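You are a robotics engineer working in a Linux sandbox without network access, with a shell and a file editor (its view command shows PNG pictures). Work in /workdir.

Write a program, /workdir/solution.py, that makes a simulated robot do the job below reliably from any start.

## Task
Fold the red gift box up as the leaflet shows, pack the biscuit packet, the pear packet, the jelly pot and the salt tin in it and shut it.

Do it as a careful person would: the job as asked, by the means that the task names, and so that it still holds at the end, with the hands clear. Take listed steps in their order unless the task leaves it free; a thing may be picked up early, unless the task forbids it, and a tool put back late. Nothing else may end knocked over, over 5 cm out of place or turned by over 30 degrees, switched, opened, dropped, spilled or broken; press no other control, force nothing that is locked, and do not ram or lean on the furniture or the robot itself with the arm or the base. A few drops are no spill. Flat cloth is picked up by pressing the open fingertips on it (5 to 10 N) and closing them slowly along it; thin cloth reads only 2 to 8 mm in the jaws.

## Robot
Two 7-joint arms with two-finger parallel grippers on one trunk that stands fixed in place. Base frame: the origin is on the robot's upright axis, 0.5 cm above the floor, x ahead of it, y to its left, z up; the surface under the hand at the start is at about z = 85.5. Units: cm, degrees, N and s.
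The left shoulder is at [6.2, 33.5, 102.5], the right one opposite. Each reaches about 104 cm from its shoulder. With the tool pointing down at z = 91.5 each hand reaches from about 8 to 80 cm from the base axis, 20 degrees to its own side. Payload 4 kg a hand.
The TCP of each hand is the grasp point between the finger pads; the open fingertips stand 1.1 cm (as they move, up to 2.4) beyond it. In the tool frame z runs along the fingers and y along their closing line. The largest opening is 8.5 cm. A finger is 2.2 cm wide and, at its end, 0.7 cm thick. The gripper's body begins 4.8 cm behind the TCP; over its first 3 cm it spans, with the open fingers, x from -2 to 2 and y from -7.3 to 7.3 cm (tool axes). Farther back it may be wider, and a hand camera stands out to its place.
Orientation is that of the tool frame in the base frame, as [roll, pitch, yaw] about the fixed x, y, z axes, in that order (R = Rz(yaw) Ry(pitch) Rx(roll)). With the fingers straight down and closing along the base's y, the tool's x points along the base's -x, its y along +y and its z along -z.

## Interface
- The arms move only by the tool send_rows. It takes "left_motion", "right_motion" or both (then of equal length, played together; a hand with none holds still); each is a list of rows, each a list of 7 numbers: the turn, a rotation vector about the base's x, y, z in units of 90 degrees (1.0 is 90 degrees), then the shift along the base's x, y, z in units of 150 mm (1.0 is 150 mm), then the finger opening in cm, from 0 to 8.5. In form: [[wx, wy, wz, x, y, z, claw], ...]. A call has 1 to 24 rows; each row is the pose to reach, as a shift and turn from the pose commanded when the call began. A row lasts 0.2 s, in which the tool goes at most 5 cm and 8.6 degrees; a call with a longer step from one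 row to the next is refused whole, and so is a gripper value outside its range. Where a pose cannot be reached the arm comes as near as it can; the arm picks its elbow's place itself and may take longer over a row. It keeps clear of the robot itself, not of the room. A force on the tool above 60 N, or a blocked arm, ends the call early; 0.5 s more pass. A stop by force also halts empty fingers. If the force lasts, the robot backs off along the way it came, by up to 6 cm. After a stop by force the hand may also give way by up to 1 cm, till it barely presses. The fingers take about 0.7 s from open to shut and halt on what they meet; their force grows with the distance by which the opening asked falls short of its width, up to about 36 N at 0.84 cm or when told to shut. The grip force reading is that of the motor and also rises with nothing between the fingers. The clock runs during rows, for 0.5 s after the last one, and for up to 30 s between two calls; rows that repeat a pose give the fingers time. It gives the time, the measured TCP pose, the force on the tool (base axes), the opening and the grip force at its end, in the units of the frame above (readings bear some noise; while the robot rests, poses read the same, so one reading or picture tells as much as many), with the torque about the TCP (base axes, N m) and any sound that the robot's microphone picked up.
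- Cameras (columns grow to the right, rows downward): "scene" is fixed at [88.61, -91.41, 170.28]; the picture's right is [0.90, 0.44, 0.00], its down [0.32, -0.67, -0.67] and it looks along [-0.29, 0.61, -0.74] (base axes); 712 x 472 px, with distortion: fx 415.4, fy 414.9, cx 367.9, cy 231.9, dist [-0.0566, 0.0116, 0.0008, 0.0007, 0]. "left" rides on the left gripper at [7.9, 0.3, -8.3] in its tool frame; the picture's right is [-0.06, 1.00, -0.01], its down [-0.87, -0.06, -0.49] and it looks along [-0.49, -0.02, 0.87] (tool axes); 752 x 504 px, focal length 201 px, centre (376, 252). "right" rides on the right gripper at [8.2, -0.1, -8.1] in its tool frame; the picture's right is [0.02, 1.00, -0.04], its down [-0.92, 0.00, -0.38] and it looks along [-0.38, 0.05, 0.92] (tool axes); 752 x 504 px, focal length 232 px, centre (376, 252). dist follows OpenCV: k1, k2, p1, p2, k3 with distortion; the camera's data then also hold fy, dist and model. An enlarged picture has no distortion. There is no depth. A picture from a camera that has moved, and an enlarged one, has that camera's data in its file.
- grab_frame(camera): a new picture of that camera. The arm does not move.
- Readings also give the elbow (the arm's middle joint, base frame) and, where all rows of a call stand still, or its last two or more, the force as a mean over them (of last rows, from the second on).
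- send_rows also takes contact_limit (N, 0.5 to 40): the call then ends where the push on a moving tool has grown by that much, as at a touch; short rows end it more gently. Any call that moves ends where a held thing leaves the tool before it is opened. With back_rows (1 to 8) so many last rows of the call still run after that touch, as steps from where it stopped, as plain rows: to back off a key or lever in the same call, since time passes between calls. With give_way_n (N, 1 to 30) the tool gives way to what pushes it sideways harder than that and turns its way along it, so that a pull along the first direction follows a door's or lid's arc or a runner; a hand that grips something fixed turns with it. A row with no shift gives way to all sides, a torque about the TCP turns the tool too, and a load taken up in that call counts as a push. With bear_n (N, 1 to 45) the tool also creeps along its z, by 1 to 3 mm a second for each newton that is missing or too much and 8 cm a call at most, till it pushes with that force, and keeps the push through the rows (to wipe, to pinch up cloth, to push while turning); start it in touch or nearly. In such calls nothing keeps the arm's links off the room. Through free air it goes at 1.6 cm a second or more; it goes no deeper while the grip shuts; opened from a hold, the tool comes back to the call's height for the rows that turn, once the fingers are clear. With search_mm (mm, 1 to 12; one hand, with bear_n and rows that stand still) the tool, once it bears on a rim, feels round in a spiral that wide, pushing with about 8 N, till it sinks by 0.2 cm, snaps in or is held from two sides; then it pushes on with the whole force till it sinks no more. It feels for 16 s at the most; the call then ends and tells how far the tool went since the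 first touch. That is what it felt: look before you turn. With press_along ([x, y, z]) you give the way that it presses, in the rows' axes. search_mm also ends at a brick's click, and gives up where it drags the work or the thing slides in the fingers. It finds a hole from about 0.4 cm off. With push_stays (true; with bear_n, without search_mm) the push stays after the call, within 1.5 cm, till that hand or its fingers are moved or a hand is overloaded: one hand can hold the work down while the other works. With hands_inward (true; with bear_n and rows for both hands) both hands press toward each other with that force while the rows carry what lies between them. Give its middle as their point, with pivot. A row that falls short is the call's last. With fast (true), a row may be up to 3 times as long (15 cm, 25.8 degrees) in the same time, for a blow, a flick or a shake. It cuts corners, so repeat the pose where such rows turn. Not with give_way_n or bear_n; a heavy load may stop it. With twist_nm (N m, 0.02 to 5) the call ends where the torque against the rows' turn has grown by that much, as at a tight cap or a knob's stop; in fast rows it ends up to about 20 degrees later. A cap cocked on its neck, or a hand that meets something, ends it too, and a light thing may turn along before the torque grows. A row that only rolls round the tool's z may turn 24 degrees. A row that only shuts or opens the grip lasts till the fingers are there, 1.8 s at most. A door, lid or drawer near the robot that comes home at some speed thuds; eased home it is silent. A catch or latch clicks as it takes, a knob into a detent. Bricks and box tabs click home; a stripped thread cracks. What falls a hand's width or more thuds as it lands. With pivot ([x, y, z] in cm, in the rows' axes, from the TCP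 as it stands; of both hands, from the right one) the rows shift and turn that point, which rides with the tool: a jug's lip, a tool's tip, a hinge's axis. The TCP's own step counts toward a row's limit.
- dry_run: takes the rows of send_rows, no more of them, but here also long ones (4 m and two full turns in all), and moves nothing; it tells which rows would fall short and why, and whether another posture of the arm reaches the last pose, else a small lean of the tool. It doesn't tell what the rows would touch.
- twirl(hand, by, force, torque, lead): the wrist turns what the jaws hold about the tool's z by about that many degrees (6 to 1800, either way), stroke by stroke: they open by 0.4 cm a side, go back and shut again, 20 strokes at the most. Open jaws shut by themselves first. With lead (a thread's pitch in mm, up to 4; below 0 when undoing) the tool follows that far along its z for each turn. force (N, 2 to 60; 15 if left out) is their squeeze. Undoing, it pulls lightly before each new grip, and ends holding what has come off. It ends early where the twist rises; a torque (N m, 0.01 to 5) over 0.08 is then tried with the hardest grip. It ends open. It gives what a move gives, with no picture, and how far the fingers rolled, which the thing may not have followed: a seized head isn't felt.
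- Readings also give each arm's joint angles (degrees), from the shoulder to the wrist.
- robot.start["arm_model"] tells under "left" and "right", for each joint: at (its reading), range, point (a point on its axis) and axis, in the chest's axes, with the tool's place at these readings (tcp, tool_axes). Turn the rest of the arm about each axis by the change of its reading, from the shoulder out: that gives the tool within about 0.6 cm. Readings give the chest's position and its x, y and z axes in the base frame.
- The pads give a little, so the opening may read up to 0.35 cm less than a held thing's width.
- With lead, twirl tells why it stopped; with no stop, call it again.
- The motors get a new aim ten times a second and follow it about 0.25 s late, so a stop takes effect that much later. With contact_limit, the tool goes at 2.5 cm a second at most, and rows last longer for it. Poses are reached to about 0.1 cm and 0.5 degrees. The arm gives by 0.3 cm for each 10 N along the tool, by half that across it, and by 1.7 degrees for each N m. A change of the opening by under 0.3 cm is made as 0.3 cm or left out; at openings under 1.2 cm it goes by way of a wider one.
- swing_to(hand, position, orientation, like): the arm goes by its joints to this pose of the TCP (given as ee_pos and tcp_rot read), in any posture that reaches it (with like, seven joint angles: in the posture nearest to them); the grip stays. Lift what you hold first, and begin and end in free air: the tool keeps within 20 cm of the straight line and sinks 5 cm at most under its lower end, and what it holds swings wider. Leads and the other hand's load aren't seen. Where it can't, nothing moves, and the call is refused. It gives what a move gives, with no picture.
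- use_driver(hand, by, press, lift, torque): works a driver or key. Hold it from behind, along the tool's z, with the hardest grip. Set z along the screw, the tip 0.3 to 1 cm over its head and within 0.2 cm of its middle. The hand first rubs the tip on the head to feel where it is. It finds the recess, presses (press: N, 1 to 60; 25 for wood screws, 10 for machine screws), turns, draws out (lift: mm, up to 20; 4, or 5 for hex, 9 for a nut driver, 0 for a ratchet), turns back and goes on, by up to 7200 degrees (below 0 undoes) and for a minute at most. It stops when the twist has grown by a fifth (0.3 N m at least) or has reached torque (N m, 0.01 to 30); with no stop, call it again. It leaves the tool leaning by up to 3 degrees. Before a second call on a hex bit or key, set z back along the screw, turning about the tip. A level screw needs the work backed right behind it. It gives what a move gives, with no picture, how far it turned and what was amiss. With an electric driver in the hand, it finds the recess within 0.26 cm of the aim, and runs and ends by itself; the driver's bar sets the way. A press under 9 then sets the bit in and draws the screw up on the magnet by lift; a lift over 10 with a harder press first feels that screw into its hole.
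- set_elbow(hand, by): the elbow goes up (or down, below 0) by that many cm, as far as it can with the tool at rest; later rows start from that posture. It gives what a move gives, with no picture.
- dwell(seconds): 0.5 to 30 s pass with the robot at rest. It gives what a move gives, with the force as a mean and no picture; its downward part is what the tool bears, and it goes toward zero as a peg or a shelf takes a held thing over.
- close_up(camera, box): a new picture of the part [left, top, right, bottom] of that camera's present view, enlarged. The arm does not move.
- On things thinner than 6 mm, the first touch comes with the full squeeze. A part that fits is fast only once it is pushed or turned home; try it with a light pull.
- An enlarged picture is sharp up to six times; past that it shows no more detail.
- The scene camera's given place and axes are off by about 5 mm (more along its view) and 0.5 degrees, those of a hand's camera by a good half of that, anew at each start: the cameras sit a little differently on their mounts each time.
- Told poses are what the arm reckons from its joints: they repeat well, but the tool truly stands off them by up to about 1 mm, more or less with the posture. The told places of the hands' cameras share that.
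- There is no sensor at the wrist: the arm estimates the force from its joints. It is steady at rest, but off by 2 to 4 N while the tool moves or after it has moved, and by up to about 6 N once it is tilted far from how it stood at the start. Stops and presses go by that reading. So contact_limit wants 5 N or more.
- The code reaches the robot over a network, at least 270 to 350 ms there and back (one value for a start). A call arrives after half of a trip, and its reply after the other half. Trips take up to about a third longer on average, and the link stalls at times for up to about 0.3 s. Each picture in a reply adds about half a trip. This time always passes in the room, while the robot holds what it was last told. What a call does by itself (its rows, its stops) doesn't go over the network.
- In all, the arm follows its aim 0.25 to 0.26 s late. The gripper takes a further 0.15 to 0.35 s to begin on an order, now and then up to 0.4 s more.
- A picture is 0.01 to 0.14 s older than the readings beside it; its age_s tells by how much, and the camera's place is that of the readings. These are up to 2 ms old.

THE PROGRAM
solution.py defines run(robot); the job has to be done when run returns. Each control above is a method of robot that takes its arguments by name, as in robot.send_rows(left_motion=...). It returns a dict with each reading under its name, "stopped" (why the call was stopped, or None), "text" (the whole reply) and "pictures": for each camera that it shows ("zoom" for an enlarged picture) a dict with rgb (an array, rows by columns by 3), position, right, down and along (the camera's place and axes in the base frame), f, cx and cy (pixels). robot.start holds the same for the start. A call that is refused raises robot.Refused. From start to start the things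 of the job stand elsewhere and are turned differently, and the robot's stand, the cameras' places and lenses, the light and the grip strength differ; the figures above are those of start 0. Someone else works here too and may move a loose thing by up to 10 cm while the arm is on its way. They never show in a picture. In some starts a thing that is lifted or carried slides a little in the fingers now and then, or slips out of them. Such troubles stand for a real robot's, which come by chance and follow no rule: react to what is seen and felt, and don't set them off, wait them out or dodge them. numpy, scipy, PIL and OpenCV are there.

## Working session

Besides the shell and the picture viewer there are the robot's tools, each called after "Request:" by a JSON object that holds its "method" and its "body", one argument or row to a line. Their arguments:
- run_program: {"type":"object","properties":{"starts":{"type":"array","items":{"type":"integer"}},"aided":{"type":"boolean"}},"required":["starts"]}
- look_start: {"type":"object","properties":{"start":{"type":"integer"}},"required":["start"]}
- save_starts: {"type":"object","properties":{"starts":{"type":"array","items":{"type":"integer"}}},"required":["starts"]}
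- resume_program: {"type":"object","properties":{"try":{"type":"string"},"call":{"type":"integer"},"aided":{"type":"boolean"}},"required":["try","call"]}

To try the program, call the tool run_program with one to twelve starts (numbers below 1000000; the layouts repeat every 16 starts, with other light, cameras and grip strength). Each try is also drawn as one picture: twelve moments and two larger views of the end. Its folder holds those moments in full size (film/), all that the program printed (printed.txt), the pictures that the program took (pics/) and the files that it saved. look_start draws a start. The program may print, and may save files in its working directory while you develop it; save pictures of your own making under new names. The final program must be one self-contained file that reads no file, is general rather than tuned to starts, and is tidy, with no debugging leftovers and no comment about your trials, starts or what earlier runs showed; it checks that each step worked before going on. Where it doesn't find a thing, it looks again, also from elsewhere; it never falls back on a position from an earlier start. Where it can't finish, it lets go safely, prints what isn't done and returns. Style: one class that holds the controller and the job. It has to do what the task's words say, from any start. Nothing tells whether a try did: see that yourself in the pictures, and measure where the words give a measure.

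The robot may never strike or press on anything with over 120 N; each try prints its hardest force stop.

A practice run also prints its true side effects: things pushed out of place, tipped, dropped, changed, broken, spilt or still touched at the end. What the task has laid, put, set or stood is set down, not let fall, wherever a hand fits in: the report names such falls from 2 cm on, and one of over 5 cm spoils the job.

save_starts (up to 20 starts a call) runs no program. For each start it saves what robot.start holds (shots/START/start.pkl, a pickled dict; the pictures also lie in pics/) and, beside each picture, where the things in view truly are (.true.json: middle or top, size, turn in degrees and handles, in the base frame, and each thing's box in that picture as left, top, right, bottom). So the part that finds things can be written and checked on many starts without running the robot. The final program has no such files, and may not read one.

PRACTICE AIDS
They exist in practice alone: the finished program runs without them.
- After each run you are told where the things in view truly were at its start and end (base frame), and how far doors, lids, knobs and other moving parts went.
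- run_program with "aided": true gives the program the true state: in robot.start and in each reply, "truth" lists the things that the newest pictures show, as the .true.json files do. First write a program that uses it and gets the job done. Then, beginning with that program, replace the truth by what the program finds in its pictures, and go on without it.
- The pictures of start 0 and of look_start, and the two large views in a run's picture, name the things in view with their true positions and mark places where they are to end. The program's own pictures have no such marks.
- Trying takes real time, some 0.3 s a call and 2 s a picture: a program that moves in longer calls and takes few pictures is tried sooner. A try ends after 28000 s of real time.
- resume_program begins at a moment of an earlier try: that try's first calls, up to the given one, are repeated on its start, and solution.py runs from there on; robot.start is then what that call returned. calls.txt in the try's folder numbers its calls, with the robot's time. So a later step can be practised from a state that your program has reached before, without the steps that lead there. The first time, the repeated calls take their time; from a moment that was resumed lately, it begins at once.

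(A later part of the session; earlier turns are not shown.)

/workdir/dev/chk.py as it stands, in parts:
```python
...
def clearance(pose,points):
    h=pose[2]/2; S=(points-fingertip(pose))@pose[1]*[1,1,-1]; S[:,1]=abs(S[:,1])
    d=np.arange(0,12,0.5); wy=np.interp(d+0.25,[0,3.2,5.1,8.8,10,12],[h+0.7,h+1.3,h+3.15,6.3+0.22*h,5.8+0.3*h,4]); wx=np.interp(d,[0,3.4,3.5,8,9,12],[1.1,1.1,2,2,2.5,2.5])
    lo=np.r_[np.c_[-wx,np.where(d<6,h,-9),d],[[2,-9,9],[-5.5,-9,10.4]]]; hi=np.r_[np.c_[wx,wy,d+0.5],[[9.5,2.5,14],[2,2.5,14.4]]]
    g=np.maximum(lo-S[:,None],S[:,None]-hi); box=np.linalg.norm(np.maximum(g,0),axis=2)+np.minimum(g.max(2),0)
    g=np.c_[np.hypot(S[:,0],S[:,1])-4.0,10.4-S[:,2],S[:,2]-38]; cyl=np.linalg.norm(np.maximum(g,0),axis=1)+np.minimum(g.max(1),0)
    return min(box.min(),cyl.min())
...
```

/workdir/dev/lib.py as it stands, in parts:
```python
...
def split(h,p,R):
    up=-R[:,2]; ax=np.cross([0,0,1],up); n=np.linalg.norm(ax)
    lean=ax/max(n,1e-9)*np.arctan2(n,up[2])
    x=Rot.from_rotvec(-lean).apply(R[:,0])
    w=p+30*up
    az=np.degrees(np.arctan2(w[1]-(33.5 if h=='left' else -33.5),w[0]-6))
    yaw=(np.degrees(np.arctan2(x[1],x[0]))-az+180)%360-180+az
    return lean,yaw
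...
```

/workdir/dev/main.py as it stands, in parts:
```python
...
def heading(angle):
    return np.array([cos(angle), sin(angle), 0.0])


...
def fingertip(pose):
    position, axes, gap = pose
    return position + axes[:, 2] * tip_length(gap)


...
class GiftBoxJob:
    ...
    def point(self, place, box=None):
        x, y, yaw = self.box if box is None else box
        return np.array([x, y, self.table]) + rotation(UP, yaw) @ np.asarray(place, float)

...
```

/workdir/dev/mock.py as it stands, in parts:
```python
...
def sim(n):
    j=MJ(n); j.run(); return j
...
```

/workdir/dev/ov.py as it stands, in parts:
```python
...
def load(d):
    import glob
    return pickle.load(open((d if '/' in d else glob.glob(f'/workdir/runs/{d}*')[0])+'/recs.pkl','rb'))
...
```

View /workdir/pics/m.png

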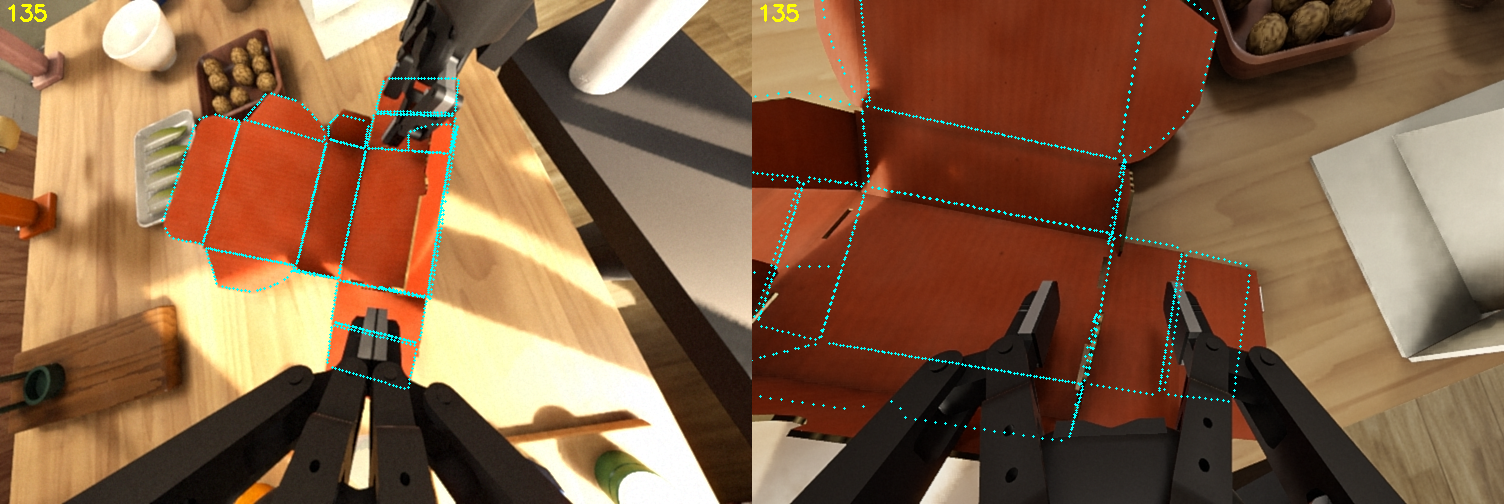

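```bash
cd /workdir/dev && cat > gl.py <<'E'
from chk import *
for n,g in ((1,(8.5,30.7)),(3,(-3,30)),(10,(5,30)),(14,(6,30))):
    j=sim(n); ring=np.array([heading(a) for a in range(0,360,15)]); GL=np.array([j.point([*g,z],j.blank)+3.8*r for z in (8.7,7,5) for r in ring])
    best={}
    for t in j.robot.tr:
        pose=t['cmd'][t['h']]; c=clearance(pose,GL)
        if c<3.5:
            p=min(GL,key=lambda p:clearance(pose,p[None])); S=(p-fingertip(pose))@pose[1]*[1,1,-1]
            k=(t['n'],t['w'])
            if c<best.get(k,[9])[0]: best[k]=(round(c,1),S.round(1).tolist())
    print(n,[(k,float(v[0]),v[1]) for k,v in best.items()])
E
python3 gl.py | grep -v "The box"; cd ..; ls runs | grep ^069; grep -o '"name": "juice glass"[^}]*' shots/1/pics/*scene*.true.json | head -2; ./lg 069_start161 96 135 | cut -c1-150
```

```text
1 [((102, ''), 3.4, [-0.2, -8.4, 5.8]), ((104, 'sweep_ear'), 2.9, [-2.4, -8.4, 6.5]), ((105, 'sweep_ear'), 2.0, [-2.5, -8.1, 9.9]), ((106, 'sweep_ear'), 2.0, [10.3, -4.3, 10.4]), ((108, 'sweep_ear'), 2.1, [11.0, -3.9, 10.2]), ((110, 'sweep_ear'), 2.1, [9.9, -4.5, 10.5]), ((118, 'raise_side'), 1.2, [-3.2, -1.7, 4.0]), ((119, 'raise_side'), 2.1, [-4.1, -2.7, 5.3]), ((129, 'roll_side'), 0.8, [0.3, -4.1, 2.4]), ((130, 'roll_side'), 0.2, [0.1, -5.1, 4.8]), ((220, 'fold_wing'), 1.0, [-1.8, 2.8, -0.6]), ((221, 'fold_wing'), 0.4, [-1.1, -3.0, -0.4])]
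3 [((90, 'sweep_ear'), 2.6, [10.1, -5.1, 9.7]), ((117, 'raise_side'), 0.3, [-1.8, 6.1, 7.9]), ((118, 'raise_side'), 0.9, [-2.5, 6.3, 7.4]), ((157, 'slide'), 2.5, [1.9, -6.2, 4.6]), ((158, 'slide'), 2.5, [1.9, -6.2, 4.6]), ((160, 'raise_side'), 2.8, [1.4, -6.2, 4.2]), ((162, 'raise_side'), -0.2, [1.5, -3.2, 6.2]), ((163, 'raise_side'), -0.2, [1.5, -3.2, 6.2]), ((168, 'raise_side'), -0.2, [1.8, -3.0, 5.3]), ((169, 'raise_side'), -0.2, [1.5, -3.2, 6.2]), ((170, 'raise_side'), 2.8, [1.4, -6.2, 4.2]), ((192, 'slide'), 3.2, [0.8, -6.3, 3.7]), ((193, 'slide'), 3.2, [0.7, -6.3, 3.6]), ((194, 'slide'), 3.2, [0.7, -6.3, 3.6]), ((210, 'let_go'), 2.6, [0.2, -6.3, 3.1]), ((218, 'fold_wing'), 1.6, [-2.3, -1.3, -0.2]), ((219, 'fold_wing'), -0.2, [-0.6, -2.6, 0.2]), ((222, 'fold_wing'), 3.0, [-3.2, -3.2, -2.1])]
10 [((104, 'sweep_ear'), 3.0, [-3.0, -8.5, 6.8]), ((105, 'sweep_ear'), 1.3, [-1.5, -7.3, 10.1]), ((106, 'sweep_ear'), 1.2, [10.0, -3.6, 9.8]), ((108, 'sweep_ear'), 1.5, [10.5, -3.6, 9.9]), ((110, 'sweep_ear'), 1.2, [10.1, -3.5, 9.8]), ((117, 'raise_side'), 1.0, [-2.9, -2.7, 3.6]), ((118, 'raise_side'), 1.7, [-3.7, -3.7, 4.9]), ((128, 'roll_side'), 0.6, [1.2, -3.8, 1.8]), ((129, 'roll_side'), 0.2, [1.8, -4.4, 3.8]), ((162, 'raise_side'), 2.6, [4.4, -4.5, 5.2]), ((163, 'raise_side'), 2.6, [4.4, -4.5, 5.2]), ((168, 'raise_side'), 2.3, [4.0, -4.7, 4.8]), ((169, 'raise_side'), 2.6, [4.4, -4.5, 5.2]), ((219, 'fold_wing'), 1.0, [-2.0, -2.4, -0.5]), ((220, 'fold_wing'), 1.0, [-1.5, -2.9, -0.9])]
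14 [((103, 'sweep_ear'), 2.6, [-2.1, -8.6, 7.4]), ((104, 'sweep_ear'), 1.1, [0.3, -7.1, 9.9]), ((105, 'sweep_ear'), 1.1, [10.2, -3.3, 9.5]), ((107, 'sweep_ear'), 2.1, [11.6, -2.7, 9.4]), ((109, 'sweep_ear'), 1.1, [10.1, -3.4, 9.5]), ((116, 'raise_side'), 1.7, [-3.6, -4.4, 5.7]), ((117, 'raise_side'), 2.4, [-4.3, -4.3, 5.1]), ((127, 'roll_side'), 1.8, [2.0, -4.8, 1.9]), ((128, 'roll_side'), 1.1, [2.6, -5.5, 3.8]), ((219, 'fold_wing'), 1.4, [-1.6, -4.0, -0.8]), ((220, 'fold_wing'), 1.7, [-0.9, -4.1, -1.3]), ((265, 'carry'), 1.2, [1.6, -2.0, -1.1]), ((266, 'carry'), 1.3, [1.7, -2.7, -1.2]), ((274, ''), 1.6, [0.8, -2.0, -1.6]), ((287, 'carry'), 0.8, [0.7, -2.0, -0.8]), ((288, 'carry'), 0.8, [0.7, -2.8, -0.8]), ((303, ''), 1.6, [0.8, -2.0, -1.6]), ((316, 'carry'), 2.2, [1.7, -4.7, -1.1]), ((317, 'carry'), 3.5, [2.3, -5.8, -1.4]), ((325, ''), 1.6, [0.8, -2.0, -1.6]), ((347, ''), 1.6, [0.8, -2.0, -1.6]), ((349, 'park'), 2.7, [1.2, -1.4, -2.7])]
069_start145
069_start147
069_start154
069_start155
069_start156
069_start158
069_start161
069_start162
069_start163
069_start177
069_start178
069_start194
"name": "juice glass", "centre": [66.6, 18.7, 89.9], "size": [6.7, 6.7, 8.7], "yaw": 114.0, "tilt": 0, "foot_top_z": [85.5, 94.2], "box": [565, 227, 596, 256]
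"name": "juice glass", "centre": [65.5, 6.4, 89.9], "size": [6.7, 6.7, 8.7], "yaw": 45.0, "tilt": 0, "foot_top_z": [85.5, 94.2], "box": [540, 236, 573, 265]
LOOK [0.07, 0.04, 0.57] moved [-0.2, 0.2, -0.2] [('LFE', 90, 87.7)]
98 square_front/travel l[-10.0,5.0,8.6] F[-1,0,0] g0.0 D52
99 square_front l[-8.5,5.0,4.1] F[-1,-1,0] g0.0 D52
100 square_front l[-7.1,4.9,4.1] F[-1,1,0] g0.0 D53 FW=91
101 square_front l[-9.1,5.0,9.6] F[-2,0,2] g0.0 D54
102 push_wing_back/travel l[1.2,13.4,11.7] F[-1,0,0] g0.0 D54
103 push_wing_back l[8.5,12.6,11.6] F[-2,3,0] g0.0 D61 LID=-6 LW=-46
105 push_wing_back l[3.2,13.5,11.6] F[-3,0,-1] g0.0 D56 LW=-23
106 travel l[0.1,19.0,10.0] F[-3,0,-1] g0.0 D57
107 travel l[0.0,19.0,9.9] F[-4,2,-1] g0.0 D57
LOOK [-0.02, 0.04, 0.58] moved [0.1, -0.0, -0.0] []
110 sweep_ear/travel l[7.1,15.8,10.1] F[-3,0,-1] g0.0 D63 LID=-1
111 sweep_ear l[8.5,12.9,3.0] F[-2,1,2] g0.0 D63
112 sweep_ear l[2.4,12.5,3.2] F[-3,3,0] g0.0 D55 LBE=70
113 sweep_ear/press r[4.2,-9.8,1.8] F[2,0,17] g0.21 D31
114 sweep_ear/crease l[3.2,6.5,3.6] F[-2,1,0] g0.0 D61 LBE=150 RBE=88
116 sweep_ear/crease l[3.7,13.6,9.0] F[-4,1,0] g0.0 D58 LFE=80 LBE=96 box[0.2,0.3,-1.4]t0
LOOK [0.04, 0.05, -0.1] moved [0.2, 0.1, -1.3] [('LBE', 89, 95.3)]
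119 raise_side/ease r[4.2,-9.9,1.8] F[0,1,-1] g0.21 D32 LBE=88
120 raise_side/travel l[0.0,21.0,12.2] F[-2,0,0] g0.0 D64
121 raise_side/travel l[-0.4,21.9,12.7] F[-2,0,1] g0.0 D65 BW=90
122 raise_side r[4.2,-10.4,1.8] F[1,2,-1] g0.21 D27 RO=15 box[0.0,-0.4,-0.1]t15
123 raise_side/press r[4.2,-10.4,1.8] F[0,1,11] g0.21 D26 box[0.0,-0.4,-0.1]t16
124 raise_side l[-0.4,21.1,4.8] F[-2,0,0] g0.0 D62 box[0.0,-0.4,-0.1]t16
125 raise_side/crease l[-0.4,9.1,9.5] F[-2,2,2] g0.0 D63 LO=90 LFE=90 LBE=90 box[0.0,-0.4,-0.1]t15
127 raise_side/crease l[-0.3,18.5,16.1] F[-2,0,-1] g0.0 D66 box[0.0,-0.4,-0.1]t16
128 raise_side/ease r[4.2,-10.4,1.8] F[0,2,2] g0.21 D26 box[0.0,-0.4,-0.1]t15
129 raise_side r[4.3,-10.0,1.8] F[0,-1,5] g0.21 D32 RO=4 RBE=86 box[0.3,-0.0,-1.1]t0
130 raise_side/press r[4.2,-10.0,1.8] F[-1,-2,15] g0.21 D31 RO=3 box[0.3,-0.0,-1.1]t0
STANDS True 91.6
132 slacken_back/press r[4.3,-10.0,1.8] F[-1,-1,9] g0.21 D31 box[0.3,-0.0,-1.1]t0
133 slacken_back/ease r[4.3,-9.8,1.9] F[1,2,-2] g0.21 D32 box[0.2,0.1,-1.1]t0
134 slacken_back/turn_back r[4.4,-9.9,2.0] F[1,0,-2] g0.21 D34 BW=86 box[0.2,0.1,-1.1]t0
135 slacken_back/press r[4.4,-9.8,1.9] F[-1,-1,7] g0.21 D33 box[0.2,0.1,-1.1]t0
```

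```bash
cd /workdir; ls runs/069_start161/pics | grep -c true; python3 - <<'E'
import glob,json,numpy as np,cv2
fs=sorted(glob.glob('/workdir/runs/069_start161/pics/*_scene.png')); print(len(fs))
c=json.load(open(fs[0][:-4]+'.json')); p=np.array([65.5,6.4,90])-c['position']; A=np.array([c['right'],c['down'],c['along']]); q=A@p
x,y=int(c['cx']+c['f']*q[0]/q[2]),int(c['cy']+c['f']*q[1]/q[2])
T=[]
for f in fs[6:26]:
    t=cv2.resize(cv2.imread(f)[y-25:y+25,x-25:x+25],(150,150),interpolation=cv2.INTER_CUBIC); cv2.putText(t,f.split('/')[-1][:3],(2,14),0,0.5,(255,0,0),2); cv2.line(t,(75,0),(75,150),(0,255,0)); cv2.line(t,(0,75),(150,75),(0,255,0)); T.append(t)
cv2.imwrite('pics/m.png',np.vstack([np.hstack(T[:10]),np.hstack(T[10:])]))
E
```

```text
0
32
```

View /workdir/pics/m.png

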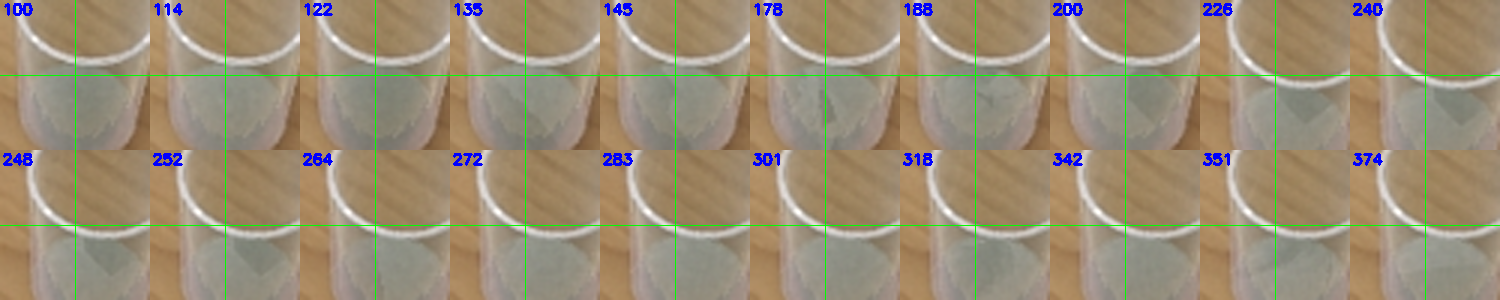

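```bash
cd /workdir; KIN=0 python3 dev/chk.py | grep -v "The box is" | cut -c1-260; cat src/6_shut.py
```

```text
0 t837 [[0,12,0],[0,2,0]] l:raise_side item -0.6
1 t857 [[6,0,0],[1,11,10],[1,11,15],[3,7,15]] l:raise_side glass -1.5; l:roll_side glass -0.3; l:fold_wing glass -0.6
2 t864 [[3,0,0],[1,11,0],[0,12,0],[0,12,-5],[1,2,-35]] l:sweep_ear glass -0.7; l:fold_wing glass -0.6; l:carry glass -1.4
3 t860 [[7,0,0],[2,11,10],[0,11,40],[0,10,25]] l:raise_side glass 0.2; l:fold_wing glass 0.2
4 t864 [[0,12,0],[0,12,-5],[1,11,20],[-3,11,-20]] r:raise_side leaf -1.3
5 t851 [[0,12,0],[0,12,-5],[1,0,-35]] 
6 t841 [[0,12,0],[0,4,-5]] 
7 t856 [[0,12,0],[-2,3,-5]] l:sweep_ear glass -1.3; l:fold_wing glass -1.0
8 t844 [[0,12,0],[2,11,0],[2,9,-5]] 
9 t838 [[0,12,0],[1,4,0]] 
10 t849 [[1,0,0],[2,11,0],[0,12,0],[0,11,40],[-1,8,30]] l:sweep_ear glass -1.2; l:raise_side glass -1.0; l:roll_side glass -0.2; l:fold_wing glass -1.0
11 t853 [[0,12,0],[0,11,-10],[3,11,-5],[5,9,-40]] 
12 t841 [[0,12,0],[3,4,0]] 
13 t849 [[0,12,0],[1,11,20],[-3,6,-5]] 
14 t844 [[0,12,0],[-1,9,40],[-3,11,-20]] l:sweep_ear glass -1.1; l:roll_side glass -1.1; l:fold_wing glass -1.4; l:carry glass -0.8
15 t878 [[0,12,0],[0,12,-5],[-2,6,-30]] 
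    # Shutting the lid

    def lid_place(self, lid, radius=LID, tuck=0.0, tuck_radius=0.0, off=0.1):
        """A place on the outer face of the lid or its flap; the lid's angle counts from upright."""
        return LID_HINGE + rotation(-V, lid) @ [0, 0, radius] + rotation(-V, lid + tuck) @ [off, 0, tuck_radius]

    def lower_lid(self):
        """Push the lid over from behind, so that it comes to rest half shut."""
        def at(place):
            return relaxed("right", self.at(place, tool(0, 20, -120), corner=(-PAD, 0)))

        self.travel("right", at([-2, -10, 24]), at([14, 0, 24]))
        self.move("right", at([14, 0, 14.5]))
        self.move("right", *[at(self.lid_place(a, 10)) for a in range(-22, 84, 15)], step=0.5, contact_limit=10)
        self.wait()
        self.move("right", *[at(self.lid_place(a, 10)) for a in (65, 50, 35, 20)], at([6, 0, 19]), step=1.0)
        self.folds["lid"] = 51.0

    def lid_tool(self):
        """The left tool's axes for work on the lid, in the box frame."""
        return self.axes.T @ relaxed("left", self.at([-3, 0, 16], tool(0, 20, 120)))[1]

    def tuck_in(self, deeper):
        """One right finger backs the box while a left one curls the flap in behind the front wall."""
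        def at(lid, tuck, radius=3.0, off=0.1 - deeper):
            return self.at(self.lid_place(lid, LID, tuck, radius, off), self.lid_tool(), corner=(PAD, 0))

        stops = [self.at([u, 0, z], tool(0, 20, -90)) for u, z in ((8.7, 14), (8.7, 3), (7.5, 3))]
        self.travel("right", stops[0])
        self.move("right", *stops, step=1.5)
        self.travel("left", at(50, 62, off=5))
        self.move("left", *[at(*angles) for angles in ((50, 62), (54, 70), (58, 80), (59, 95), (60, 109), (66, 109),
                                                       (71, 109), (72, 100), (72, 90))], step=0.5)
        self.move("left", at(72, 90, 3, 1.5), at(72, 90, -6, 1.5), step=1.5)
        self.move("right", *stops[1::-1], step=2.0)
        self.folds.update(lid=76.0, tuck=95.0)

    def press_lid(self):
        def at(lid):
            return self.at(self.lid_place(lid, 11), self.lid_tool(), corner=(-PAD, 0))

        self.travel("left", at(50))
        self.move("left", *[at(a) for a in (70, 78, 84, 88, 90, 92)], step=0.5, contact_limit=14)
        home = self.measured("left")[0][2] < at(88)[0][2]
        self.wait()
        self.move("left", at(50), step=1.5)
        if home:
            self.folds.update(lid=92.0, tuck=88.0)
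        return home

    def lid_angle(self):
        self.park("right")
        self.park("left")
        self.look("left right", "lid")
        return self.folds["lid"]

    def shut(self):
        self.lid_angle()
        for deeper in (0, 0.3, 0.6, 0.3):
            if self.folds["lid"] < 40:
                self.lower_lid()
                if self.lid_angle() < 40:
                    continue
            self.tuck_in(deeper)
            if self.lid_angle() > 64 and self.press_lid() and self.lid_angle() > 83:
                self.look("left right", "left wing", "right wing")
                return self.require(min(self.folds["left wing"], self.folds["right wing"]) > 45, "a wing of the lid sticks out")
        self.require(False, "the lid doesn't stay shut")
```

```bash
cd /workdir; ./build
```

```text
(no output)
```

Request:
{"method": "run_program", "body": {
  "starts": [145,208,212,213,214,215,216,217,219,220,221,223],
  "aided": true
}}

```text
start 145: the program ran to its end; ended at 960 s after 446 calls; force stops 0; side effects: none; picture: runs/072_start145/film.png
truly, at the start (base frame, cm): red gift box middle [44.8, -17.8, 85.6], turned -115.0 degrees; biscuit packet middle [51.8, 12.4, 88.1], turned -133.0 degrees; red gift box inside top [45.2, -18.0, 85.7], turned -115.0 degrees; pear packet middle [52.6, 23.0, 88.0], turned 176.0 degrees; jelly pot middle [42.5, 24.2, 88.3], turned 106.0 degrees; salt tin middle [41.9, 13.4, 88.1], turned 12.0 degrees; serving board middle [49.1, 17.2, 86.1], turned -99.0 degrees; red gift box front wall middle [36.7, -14.0, 85.6], turned to 0.0 degrees (shut 90.0, open 0.0); red gift box right front ear middle [31.4, -25.3, 85.6], turned to -0.0 degrees (shut 90.0, open 0.0); red gift box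 left front ear middle [42.2, -2.7, 85.6], turned to -0.0 degrees (shut 90.0, open 0.0); juice glass middle [66.6, 18.7, 89.9], turned 114.0 degrees; red gift box right outer wall middle [39.2, -29.5, 85.6], turned to 0.0 degrees (shut 90.0, open 0.0); red gift box left outer wall middle [50.4, -6.1, 85.6], turned to 0.0 degrees (shut 90.0, open 0.0); red gift box left inner wall middle [53.1, -0.5, 85.6], turned to 0.0 degrees (shut 90.0, open 0.0); red gift box right wall top middle [37.9, -32.4, 85.6], turned to 0.0 degrees (shut 90.0, open 0.0); juice glass middle [65.5, 6.4, 89.9], turned 45.0 degrees
truly, at the end (base frame, cm): red gift box middle [50.0, -13.6, 85.6], turned -101.0 degrees; biscuit packet middle [51.6, -7.5, 87.1], turned 167.0 degrees; red gift box inside top [50.4, -13.6, 85.7], turned -101.0 degrees; pear packet middle [49.4, -19.6, 87.0], turned 171.0 degrees; jelly pot middle [53.0, -14.1, 87.3], turned 107.0 degrees; salt tin middle [48.2, -13.2, 87.0], turned 7.0 degrees; serving board middle [49.1, 17.2, 86.1], turned -99.0 degrees; red gift box left wall top middle [51.8, -3.9, 91.4], turned to 91.8 degrees (shut 90.0, open 0.0); red gift box left front ear middle [48.5, -3.2, 88.4], turned to 89.5 degrees (shut 90.0, open 0.0); red gift box left outer wall middle [51.9, -3.6, 88.5], turned to 89.6 degrees (shut 90.0, open 0.0); red gift box left lid wing middle [51.6, -4.6, 89.0], turned to 93.1 degrees (shut 90.0, open 0.0); red gift box left inner wall middle [51.8, -4.1, 88.6], turned to 87.9 degrees (shut 90.0, open 0.0); red gift box right wall top middle [48.2, -23.3, 91.4], turned to 91.3 degrees (shut 90.0, open 0.0); juice glass middle [65.5, 6.5, 89.9], turned 43.0 degrees; juice glass middle [66.6, 18.7, 89.9], turned 114.0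 degrees; red gift box right lid wing middle [48.2, -22.5, 89.0], turned to 94.7 degrees (shut 90.0, open 0.0)
truly, parts that move: red gift box front wall turns from 90 (shut) to 0 (open) degrees: 0 at the start, 0 to 150.5 on the way, 89.5 at the end; red gift box right front ear turns from 90 (shut) to 0 (open) degrees: -0 at the start, -29.1 to 147.4 on the way, 89.5 at the end; red gift box left front ear turns from 90 (shut) to 0 (open) degrees: -0 at the start, -29.1 to 149.2 on the way, 89.5 at the end; red gift box right outer wall turns from 90 (shut) to 0 (open) degrees: 0 at the start, 0 to 90.4 on the way, 89.6 at the end; red gift box left outer wall turns from 90 (shut) to 0 (open) degrees: 0 at the start, 0 to 90.4 on the way, 89.6 at the end; red gift box left inner wall turns from 90 (shut) to 0 (open) degrees: 0 at the start, 0 to 104.2 on the way, 87.9 at the end; red gift box right wall top turns from 90 (shut) to 0 (open) degrees: 0 at the start, 0 to 103.9 on the way, 91.3 at the end; red gift box left wall top turns from 90 (shut) to 0 (open) degrees: 0 at the start, 0 to 103.7 on the way, 91.8 at the end
The box is folded, packed and shut.

start 208: the program ran to its end; ended at 957 s after 448 calls; force stops 0; side effects: none; picture: runs/072_start208/film.png
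truly, at the start (base frame, cm): red gift box middle [51.0, -11.0, 85.6], turned -90.0 degrees; biscuit packet middle [57.9, 25.8, 88.0], turned 13.0 degrees; red gift box inside top [51.4, -11.0, 85.7], turned -90.0 degrees; pear packet middle [58.0, 16.9, 87.9], turned 37.0 degrees; jelly pot middle [49.4, 16.3, 88.5], turned 45.0 degrees; salt tin middle [47.8, 25.2, 88.0], turned 12.0 degrees; red gift box front wall middle [42.0, -10.9, 85.6], turned to 0.0 degrees (shut 90.0, open 0.0); serving board middle [55.1, 21.7, 86.1], turned -98.0 degrees; red gift box right front ear middle [42.1, -23.5, 85.6], turned to -0.0 degrees (shut 90.0, open 0.0); red gift box left front ear middle [42.2, 1.6, 85.6], turned to -0.0 degrees (shut 90.0, open 0.0); red gift box left inner wall middle [51.1, 8.2, 85.6], turned to 0.0 degrees (shut 90.0, open 0.0); red gift box left wall top middle [51.1, 5.1, 85.6], turned to 0.0 degrees (shut 90.0, open 0.0); raclette cheese slice middle [50.0, 45.2, 86.3]; red gift box right outer wall middle [50.9, -24.0, 85.6], turned to 0.0 degrees (shut 90.0, open 0.0); red gift box left outer wall middle [51.1, 2.0, 85.6], turned to 0.0 degrees (shut 90.0, open 0.0); cheese plate middle [53.8, 44.7, 85.9], turned 83.0 degrees
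truly, at the end (base frame, cm): red gift box middle [50.5, -9.4, 85.6], turned -88.0 degrees; biscuit packet middle [50.5, -3.6, 87.0], turned 3.0 degrees; red gift box inside top [50.9, -9.4, 85.7], turned -88.0 degrees; pear packet middle [51.2, -16.1, 86.8], turned 3.0 degrees; jelly pot middle [53.3, -10.0, 87.4], turned 47.0 degrees; salt tin middle [48.3, -10.2, 87.0], turned 15.0 degrees; red gift box left wall top middle [50.2, 0.4, 91.4], turned to 91.0 degrees (shut 90.0, open 0.0); serving board middle [55.1, 21.7, 86.1], turned -98.0 degrees; red gift box left outer wall middle [50.2, 0.6, 88.5], turned to 89.6 degrees (shut 90.0, open 0.0); red gift box left inner wall middle [50.2, 0.2, 88.5], turned to 88.8 degrees (shut 90.0, open 0.0); red gift box left lid wing middle [50.2, -0.4, 89.0], turned to 94.4 degrees (shut 90.0, open 0.0); red gift box right wall top middle [50.8, -19.3, 91.4], turned to 89.9 degrees (shut 90.0, open 0.0); red gift box right lid wing middle [50.7, -18.6, 89.0], turned to 92.7 degrees (shut 90.0, open 0.0); red gift box right outer wall middle [50.8, -19.5, 88.5], turned to 89.5 degrees (shut 90.0, open 0.0); red gift box right inner wall middle [50.8, -19.0, 88.6], turned to 89.5 degrees (shut 90.0, open 0.0); red gift box right front ear middle [47.4, -19.4, 88.4], turned to 89.5 degrees (shut 90.0, open 0.0)
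truly, parts that move: red gift box front wall turns from 90 (shut) to 0 (open) degrees: 0 at the start, 0 to 150.8 on the way, 89.4 at the end; red gift box right front ear turns from 90 (shut) to 0 (open) degrees: -0 at the start, -30.8 to 150 on the way, 89.5 at the end; red gift box left front ear turns from 90 (shut) to 0 (open) degrees: -0 at the start, -30.8 to 156.4 on the way, 89.5 at the end; red gift box left inner wall turns from 90 (shut) to 0 (open) degrees: 0 at the start, 0 to 105.4 on the way, 88.8 at the end; red gift box left wall top turns from 90 (shut) to 0 (open) degrees: 0 at the start, 0 to 103.6 on the way, 91 at the end; red gift box right outer wall turns from 90 (shut) to 0 (open) degrees: 0 at the start, 0 to 90.4 on the way, 89.5 at the end; red gift box left outer wall turns from 90 (shut) to 0 (open) degrees: 0 at the start, -0.2 to 90.4 on the way, 89.6 at the end; red gift box right wall top turns from 90 (shut) to 0 (open) degrees: 0 at the start, 0 to 103.7 on the way, 89.9 at the end
The box is folded, packed and shut.

start 212: the program ran to its end; ended at 992 s after 443 calls; force stops 0; side effects: none; picture: runs/072_start212/film.png
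truly, at the start (base frame, cm): red gift box middle [57.2, -29.8, 85.4], turned -92.0 degrees; biscuit packet middle [62.2, 14.5, 87.9], turned -105.0 degrees; red gift box inside top [57.6, -29.8, 85.5], turned -92.0 degrees; pear packet middle [57.5, 5.9, 87.7], turned 65.0 degrees; jelly pot middle [52.7, 18.9, 88.1], turned 28.0 degrees; salt tin middle [52.2, 7.4, 87.7], turned -125.0 degrees; red gift box left front ear middle [48.8, -16.9, 85.4], turned to -0.0 degrees (shut 90.0, open 0.0); red gift box front wall middle [48.2, -29.5, 85.4], turned to 0.0 degrees (shut 90.0, open 0.0); red gift box left outer wall middle [57.6, -16.8, 85.4], turned to 0.0 degrees (shut 90.0, open 0.0); red gift box left wall top middle [57.7, -13.7, 85.4], turned to 0.0 degrees (shut 90.0, open 0.0); red gift box left inner wall middle [57.8, -10.6, 85.4], turned to 0.0 degrees (shut 90.0, open 0.0); red gift box right front ear middle [47.9, -42.0, 85.4], turned to -0.0 degrees (shut 90.0, open 0.0); serving board middle [57.0, 11.2, 85.9], turned -102.0 degrees; red gift box left back ear middle [66.4, -17.6, 85.4], turned to 0.0 degrees (shut 90.0, open 0.0); red gift box right outer wall middle [56.7, -42.8, 85.4], turned to 0.0 degrees (shut 90.0, open 0.0); red gift box back wall middle [66.2, -30.1, 85.4], turned to -0.0 degrees (shut 90.0, open 0.0)
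truly, at the end (base frame, cm): red gift box middle [54.1, -18.8, 85.4], turned -111.0 degrees; biscuit packet middle [56.8, -13.3, 86.8], turned -22.0 degrees; red gift box inside top [54.5, -18.9, 85.5], turned -111.0 degrees; pear packet middle [52.4, -25.0, 86.7], turned 161.0 degrees; jelly pot middle [56.7, -20.1, 87.1], turned 27.0 degrees; salt tin middle [52.1, -18.3, 86.7], turned -123.0 degrees; serving board middle [57.0, 11.2, 85.9], turned -102.0 degrees; red gift box left wall top middle [57.7, -9.5, 91.2], turned to 91.8 degrees (shut 90.0, open 0.0); red gift box left front ear middle [54.5, -8.3, 88.1], turned to 89.5 degrees (shut 90.0, open 0.0); red gift box right wall top middle [50.6, -28.0, 91.2], turned to 89.8 degrees (shut 90.0, open 0.0); red gift box left outer wall middle [57.8, -9.3, 88.3], turned to 89.6 degrees (shut 90.0, open 0.0); red gift box left lid wing middle [57.3, -10.2, 88.8], turned to 93.1 degrees (shut 90.0, open 0.0); red gift box left inner wall middle [57.6, -9.8, 88.3], turned to 88.2 degrees (shut 90.0, open 0.0); juice glass middle [72.7, 4.6, 89.5], turned 54.0 degrees; red gift box right lid wing middle [50.8, -27.2, 88.8], turned to 93.2 degrees (shut 90.0, open 0.0); red gift box right outer wall middle [50.5, -28.2, 88.3], turned to 89.6 degrees (shut 90.0, open 0.0)
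truly, parts that move: red gift box left front ear turns from 90 (shut) to 0 (open) degrees: -0 at the start, -29.5 to 150.6 on the way, 89.5 at the end; red gift box front wall turns from 90 (shut) to 0 (open) degrees: 0 at the start, 0 to 150.6 on the way, 89.6 at the end; red gift box left outer wall turns from 90 (shut) to 0 (open) degrees: 0 at the start, 0 to 90.4 on the way, 89.6 at the end; red gift box left wall top turns from 90 (shut) to 0 (open) degrees: 0 at the start, 0 to 103.4 on the way, 91.8 at the end; red gift box left inner wall turns from 90 (shut) to 0 (open) degrees: 0 at the start, 0 to 105.4 on the way, 88.2 at the end; red gift box right front ear turns from 90 (shut) to 0 (open) degrees: -0 at the start, -29.5 to 149.8 on the way, 89.5 at the end; red gift box left back ear turns from 90 (shut) to 0 (open) degrees: 0 at the start, 0 to 150.4 on the way, 89.5 at the end; red gift box right outer wall turns from 90 (shut) to 0 (open) degrees: 0 at the start, 0 to 90.4 on the way, 89.6 at the end
The box is folded, packed and shut.

start 213: the program ran to its end; ended at 953 s after 439 calls; force stops 0; side effects: none; picture: runs/072_start213/film.png
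truly, at the start (base frame, cm): red gift box middle [49.8, -20.2, 86.3], turned -71.0 degrees; biscuit packet middle [54.8, 17.4, 88.6], turned 27.0 degrees; red gift box inside top [50.2, -20.0, 86.4], turned -71.0 degrees; pear packet middle [52.3, 8.9, 88.5], turned 43.0 degrees; jelly pot middle [43.6, 6.4, 88.8], turned 179.0 degrees; salt tin middle [41.1, 15.6, 88.7], turned 34.0 degrees; red gift box front wall middle [41.3, -23.2, 86.3], turned to 0.0 degrees (shut 90.0, open 0.0); red gift box left front ear middle [37.3, -11.3, 86.3], turned to -0.0 degrees (shut 90.0, open 0.0); red gift box left outer wall middle [45.5, -7.9, 86.3], turned to 0.0 degrees (shut 90.0, open 0.0); red gift box left wall top middle [44.4, -5.0, 86.3], turned to 0.0 degrees (shut 90.0, open 0.0); red gift box back wall middle [58.3, -17.2, 86.3], turned to -0.0 degrees (shut 90.0, open 0.0); red gift box left inner wall middle [43.4, -2.0, 86.3], turned to 0.0 degrees (shut 90.0, open 0.0); red gift box right front ear middle [45.6, -34.9, 86.3], turned to -0.0 degrees (shut 90.0, open 0.0); red gift box left back ear middle [54.0, -5.4, 86.3], turned to 0.0 degrees (shut 90.0, open 0.0); red gift box right outer wall middle [54.1, -32.4, 86.3], turned to 0.0 degrees (shut 90.0, open 0.0); red gift box right wall top middle [55.2, -35.4, 86.3], turned to 0.0 degrees (shut 90.0, open 0.0)
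truly, at the end (base frame, cm): red gift box middle [50.3, -20.2, 86.3], turned -106.0 degrees; biscuit packet middle [52.3, -14.4, 87.6], turned -17.0 degrees; red gift box inside top [50.7, -20.3, 86.4], turned -106.0 degrees; pear packet middle [49.0, -26.5, 87.5], turned -14.0 degrees; jelly pot middle [52.9, -21.3, 87.9], turned -168.0 degrees; salt tin middle [47.9, -19.8, 87.7], turned 31.0 degrees; serving board middle [50.2, 12.5, 86.7], turned -83.0 degrees; red gift box left wall top middle [53.0, -10.7, 92.1], turned to 91.7 degrees (shut 90.0, open 0.0); red gift box left front ear middle [49.7, -9.8, 89.0], turned to 89.5 degrees (shut 90.0, open 0.0); red gift box left outer wall middle [53.0, -10.5, 89.2], turned to 89.5 degrees (shut 90.0, open 0.0); red gift box right wall top middle [47.6, -29.7, 92.1], turned to 89.9 degrees (shut 90.0, open 0.0); red gift box left lid wing middle [52.7, -11.4, 89.7], turned to 93.6 degrees (shut 90.0, open 0.0); red gift box left inner wall middle [52.9, -11.0, 89.2], turned to 87.6 degrees (shut 90.0, open 0.0); red gift box right lid wing middle [47.7, -28.9, 89.7], turned to 93.3 degrees (shut 90.0, open 0.0); red gift box right outer wall middle [47.6, -29.9, 89.2], turned to 89.6 degrees (shut 90.0, open 0.0); juice glass middle [69.0, 4.8, 90.2], turned 90.0 degrees
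truly, parts that move: red gift box front wall turns from 90 (shut) to 0 (open) degrees: 0 at the start, 0 to 150.3 on the way, 89.6 at the end; red gift box left front ear turns from 90 (shut) to 0 (open) degrees: -0 at the start, -27.9 to 149.6 on the way, 89.5 at the end; red gift box left outer wall turns from 90 (shut) to 0 (open) degrees: 0 at the start, 0 to 90.4 on the way, 89.5 at the end; red gift box left wall top turns from 90 (shut) to 0 (open) degrees: 0 at the start, 0 to 103.7 on the way, 91.7 at the end; red gift box back wall turns from 90 (shut) to 0 (open) degrees: -0 at the start, -0 to 91.8 on the way, 90.5 at the end; red gift box left inner wall turns from 90 (shut) to 0 (open) degrees: 0 at the start, 0 to 104.5 on the way, 87.6 at the end; red gift box right front ear turns from 90 (shut) to 0 (open) degrees: -0 at the start, -27.9 to 150 on the way, 89.5 at the end; red gift box left back ear turns from 90 (shut) to 0 (open) degrees: 0 at the start, 0 to 151.6 on the way, 89.6 at the end
The box is folded, packed and shut.

start 214: the program ran to its end; ended at 933 s after 441 calls; force stops 0; side effects: none; picture: runs/072_start214/film.png
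truly, at the start (base frame, cm): red gift box middle [48.4, -7.6, 86.8], turned -86.0 degrees; biscuit packet middle [56.4, 29.6, 89.2], turned -145.0 degrees; red gift box inside top [48.8, -7.5, 86.9], turned -86.0 degrees; pear packet middle [54.5, 21.5, 89.0], turned -22.0 degrees; jelly pot middle [42.8, 23.0, 89.5], turned 180.0 degrees; salt tin middle [45.7, 29.6, 89.3], turned 117.0 degrees; serving board middle [51.3, 26.1, 87.3], turned -99.0 degrees; red gift box front wall middle [39.5, -8.2, 86.8], turned to 0.0 degrees (shut 90.0, open 0.0); raclette cheese slice middle [41.8, 47.6, 87.5]; cheese plate middle [45.6, 47.6, 87.1], turned 90.0 degrees; raclette cheese slice middle [49.4, 47.6, 87.5]; red gift box left front ear middle [38.7, 4.3, 86.8], turned to -0.0 degrees (shut 90.0, open 0.0); red gift box right front ear middle [40.5, -20.7, 86.8], turned to -0.0 degrees (shut 90.0, open 0.0); red gift box left outer wall middle [47.5, 5.4, 86.8], turned to 0.0 degrees (shut 90.0, open 0.0); red gift box left inner wall middle [47.0, 11.6, 86.8], turned to 0.0 degrees (shut 90.0, open 0.0); raclette pan middle [60.2, 44.8, 87.8], turned 0.0 degrees
truly, at the end (base frame, cm): red gift box middle [46.3, -4.0, 86.8], turned -92.0 degrees; biscuit packet middle [46.9, 1.9, 88.2], turned 177.0 degrees; red gift box inside top [46.7, -4.0, 86.9], turned -92.0 degrees; pear packet middle [46.8, -10.5, 88.1], turned 2.0 degrees; jelly pot middle [49.3, -4.5, 88.5], turned 166.0 degrees; salt tin middle [44.5, -4.5, 88.3], turned 119.0 degrees; serving board middle [51.3, 26.1, 87.3], turned -99.0 degrees; red gift box left wall top middle [46.6, 5.9, 92.6], turned to 90.1 degrees (shut 90.0, open 0.0); red gift box left outer wall middle [46.6, 6.1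, 89.7], turned to 89.6 degrees (shut 90.0, open 0.0); red gift box left lid wing middle [46.5, 5.2, 90.2], turned to 90.1 degrees (shut 90.0, open 0.0); red gift box left inner wall middle [46.6, 5.6, 89.8], turned to 89.9 degrees (shut 90.0, open 0.0); red gift box left front ear middle [43.2, 5.9, 89.6], turned to 89.5 degrees (shut 90.0, open 0.0); red gift box right wall top middle [46.0, -13.9, 92.6], turned to 89.5 degrees (shut 90.0, open 0.0); juice glass middle [68.8, 18.4, 90.7], turned 116.0 degrees; red gift box right lid wing middle [46.0, -13.2, 90.2], turned to 92.7 degrees (shut 90.0, open 0.0); red gift box right outer wall middle [46.0, -14.1, 89.7], turned to 89.6 degrees (shut 90.0, open 0.0)
truly, parts that move: red gift box front wall turns from 90 (shut) to 0 (open) degrees: 0 at the start, 0 to 151.8 on the way, 89.4 at the end; red gift box left front ear turns from 90 (shut) to 0 (open) degrees: -0 at the start, -35.6 to 153 on the way, 89.5 at the end; red gift box right front ear turns from 90 (shut) to 0 (open) degrees: -0 at the start, -35.6 to 149.4 on the way, 89.5 at the end; red gift box left outer wall turns from 90 (shut) to 0 (open) degrees: 0 at the start, -0.2 to 90.4 on the way, 89.6 at the end; red gift box left inner wall turns from 90 (shut) to 0 (open) degrees: 0 at the start, 0 to 106.3 on the way, 89.9 at the end; red gift box right outer wall turns from 90 (shut) to 0 (open) degrees: 0 at the start, 0 to 90.4 on the way, 89.6 at the end; red gift box left wall top turns from 90 (shut) to 0 (open) degrees: 0 at the start, 0 to 103.4 on the way, 90.1 at the end; red gift box back wall turns from 90 (shut) to 0 (open) degrees: -0 at the start, -0 to 91.8 on the way, 90.6 at the end
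The box is folded, packed and shut.

start 215: the program ran to its end; ended at 968 s after 446 calls; force stops 0; side effects: none; picture: runs/072_start215/film.png
truly, at the start (base frame, cm): red gift box middle [52.4, -7.1, 86.3], turned -86.0 degrees; biscuit packet middle [54.4, 29.0, 88.6], turned -18.0 degrees; red gift box inside top [52.8, -7.0, 86.4], turned -86.0 degrees; pear packet middle [57.4, 21.7, 88.6], turned 163.0 degrees; jelly pot middle [45.0, 28.7, 88.9], turned -169.0 degrees; salt tin middle [46.9, 21.4, 88.7], turned -116.0 degrees; red gift box front wall middle [43.5, -7.6, 86.3], turned to 0.0 degrees (shut 90.0, open 0.0); red gift box left front ear middle [42.8, 4.9, 86.3], turned to -0.0 degrees (shut 90.0, open 0.0); red gift box left outer wall middle [51.6, 5.9, 86.3], turned to 0.0 degrees (shut 90.0, open 0.0); red gift box right front ear middle [44.4, -20.1, 86.3], turned to -0.0 degrees (shut 90.0, open 0.0); red gift box left wall top middle [51.4, 9.0, 86.3], turned to 0.0 degrees (shut 90.0, open 0.0); red gift box left inner wall middle [51.2, 12.1, 86.3], turned to 0.0 degrees (shut 90.0, open 0.0); red gift box right outer wall middle [53.3, -20.0, 86.3], turned to 0.0 degrees (shut 90.0, open 0.0); red gift box back wall middle [61.4, -6.5, 86.3], turned to -0.0 degrees (shut 90.0, open 0.0); red gift box left back ear middle [60.5, 6.0, 86.3], turned to 0.0 degrees (shut 90.0, open 0.0); red gift box right wall top middle [53.5, -23.2, 86.3], turned to 0.0 degrees (shut 90.0, open 0.0)
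truly, at the end (base frame, cm): red gift box middle [48.8, -4.4, 86.3], turned -87.0 degrees; biscuit packet middle [49.0, 1.9, 87.6], turned 0.0 degrees; red gift box inside top [49.2, -4.4, 86.4], turned -87.0 degrees; pear packet middle [49.8, -11.0, 87.5], turned -172.0 degrees; jelly pot middle [51.9, -4.6, 87.9], turned -137.0 degrees; salt tin middle [46.7, -4.9, 87.7], turned -123.0 degrees; serving board middle [51.1, 24.7, 86.8], turned -79.0 degrees; red gift box left wall top middle [48.3, 5.4, 92.1], turned to 90.5 degrees (shut 90.0, open 0.0); red gift box left outer wall middle [48.3, 5.7, 89.2], turned to 89.6 degrees (shut 90.0, open 0.0); red gift box left inner wall middle [48.3, 5.2, 89.2], turned to 89.4 degrees (shut 90.0, open 0.0); red gift box left lid wing middle [48.3, 4.7, 89.7], turned to 92.9 degrees (shut 90.0, open 0.0); red gift box right wall top middle [49.4, -14.3, 92.1], turned to 89.9 degrees (shut 90.0, open 0.0); juice glass middle [66.8, 12.1, 90.7], turned 95.0 degrees; juice glass middle [69.4, 22.5, 90.7], turned 112.0 degrees; red gift box right lid wing middle [49.2, -13.6, 89.7], turned to 92.2 degrees (shut 90.0, open 0.0); red gift box right outer wall middle [49.4, -14.5, 89.2], turned to 89.6 degrees (shut 90.0, open 0.0)
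truly, parts that move: red gift box front wall turns from 90 (shut) to 0 (open) degrees: 0 at the start, 0 to 150.8 on the way, 89.3 at the end; red gift box left front ear turns from 90 (shut) to 0 (open) degrees: -0 at the start, -30.5 to 155.7 on the way, 89.5 at the end; red gift box left outer wall turns from 90 (shut) to 0 (open) degrees: 0 at the start, -0.5 to 90.4 on the way, 89.6 at the end; red gift box right front ear turns from 90 (shut) to 0 (open) degrees: -0 at the start, -30.5 to 153.4 on the way, 89.5 at the end; red gift box left wall top turns from 90 (shut) to 0 (open) degrees: 0 at the start, 0 to 103.4 on the way, 90.5 at the end; red gift box left inner wall turns from 90 (shut) to 0 (open) degrees: 0 at the start, 0 to 103.1 on the way, 89.4 at the end; red gift box right outer wall turns from 90 (shut) to 0 (open) degrees: 0 at the start, 0 to 90.5 on the way, 89.6 at the end; red gift box back wall turns from 90 (shut) to 0 (open) degrees: -0 at the start, -0 to 91.8 on the way, 90.9 at the end
The box is folded, packed and shut.

start 216: the program ran to its end; ended at 1020 s after 467 calls; force stops 0; side effects: none; picture: runs/072_start216/film.png
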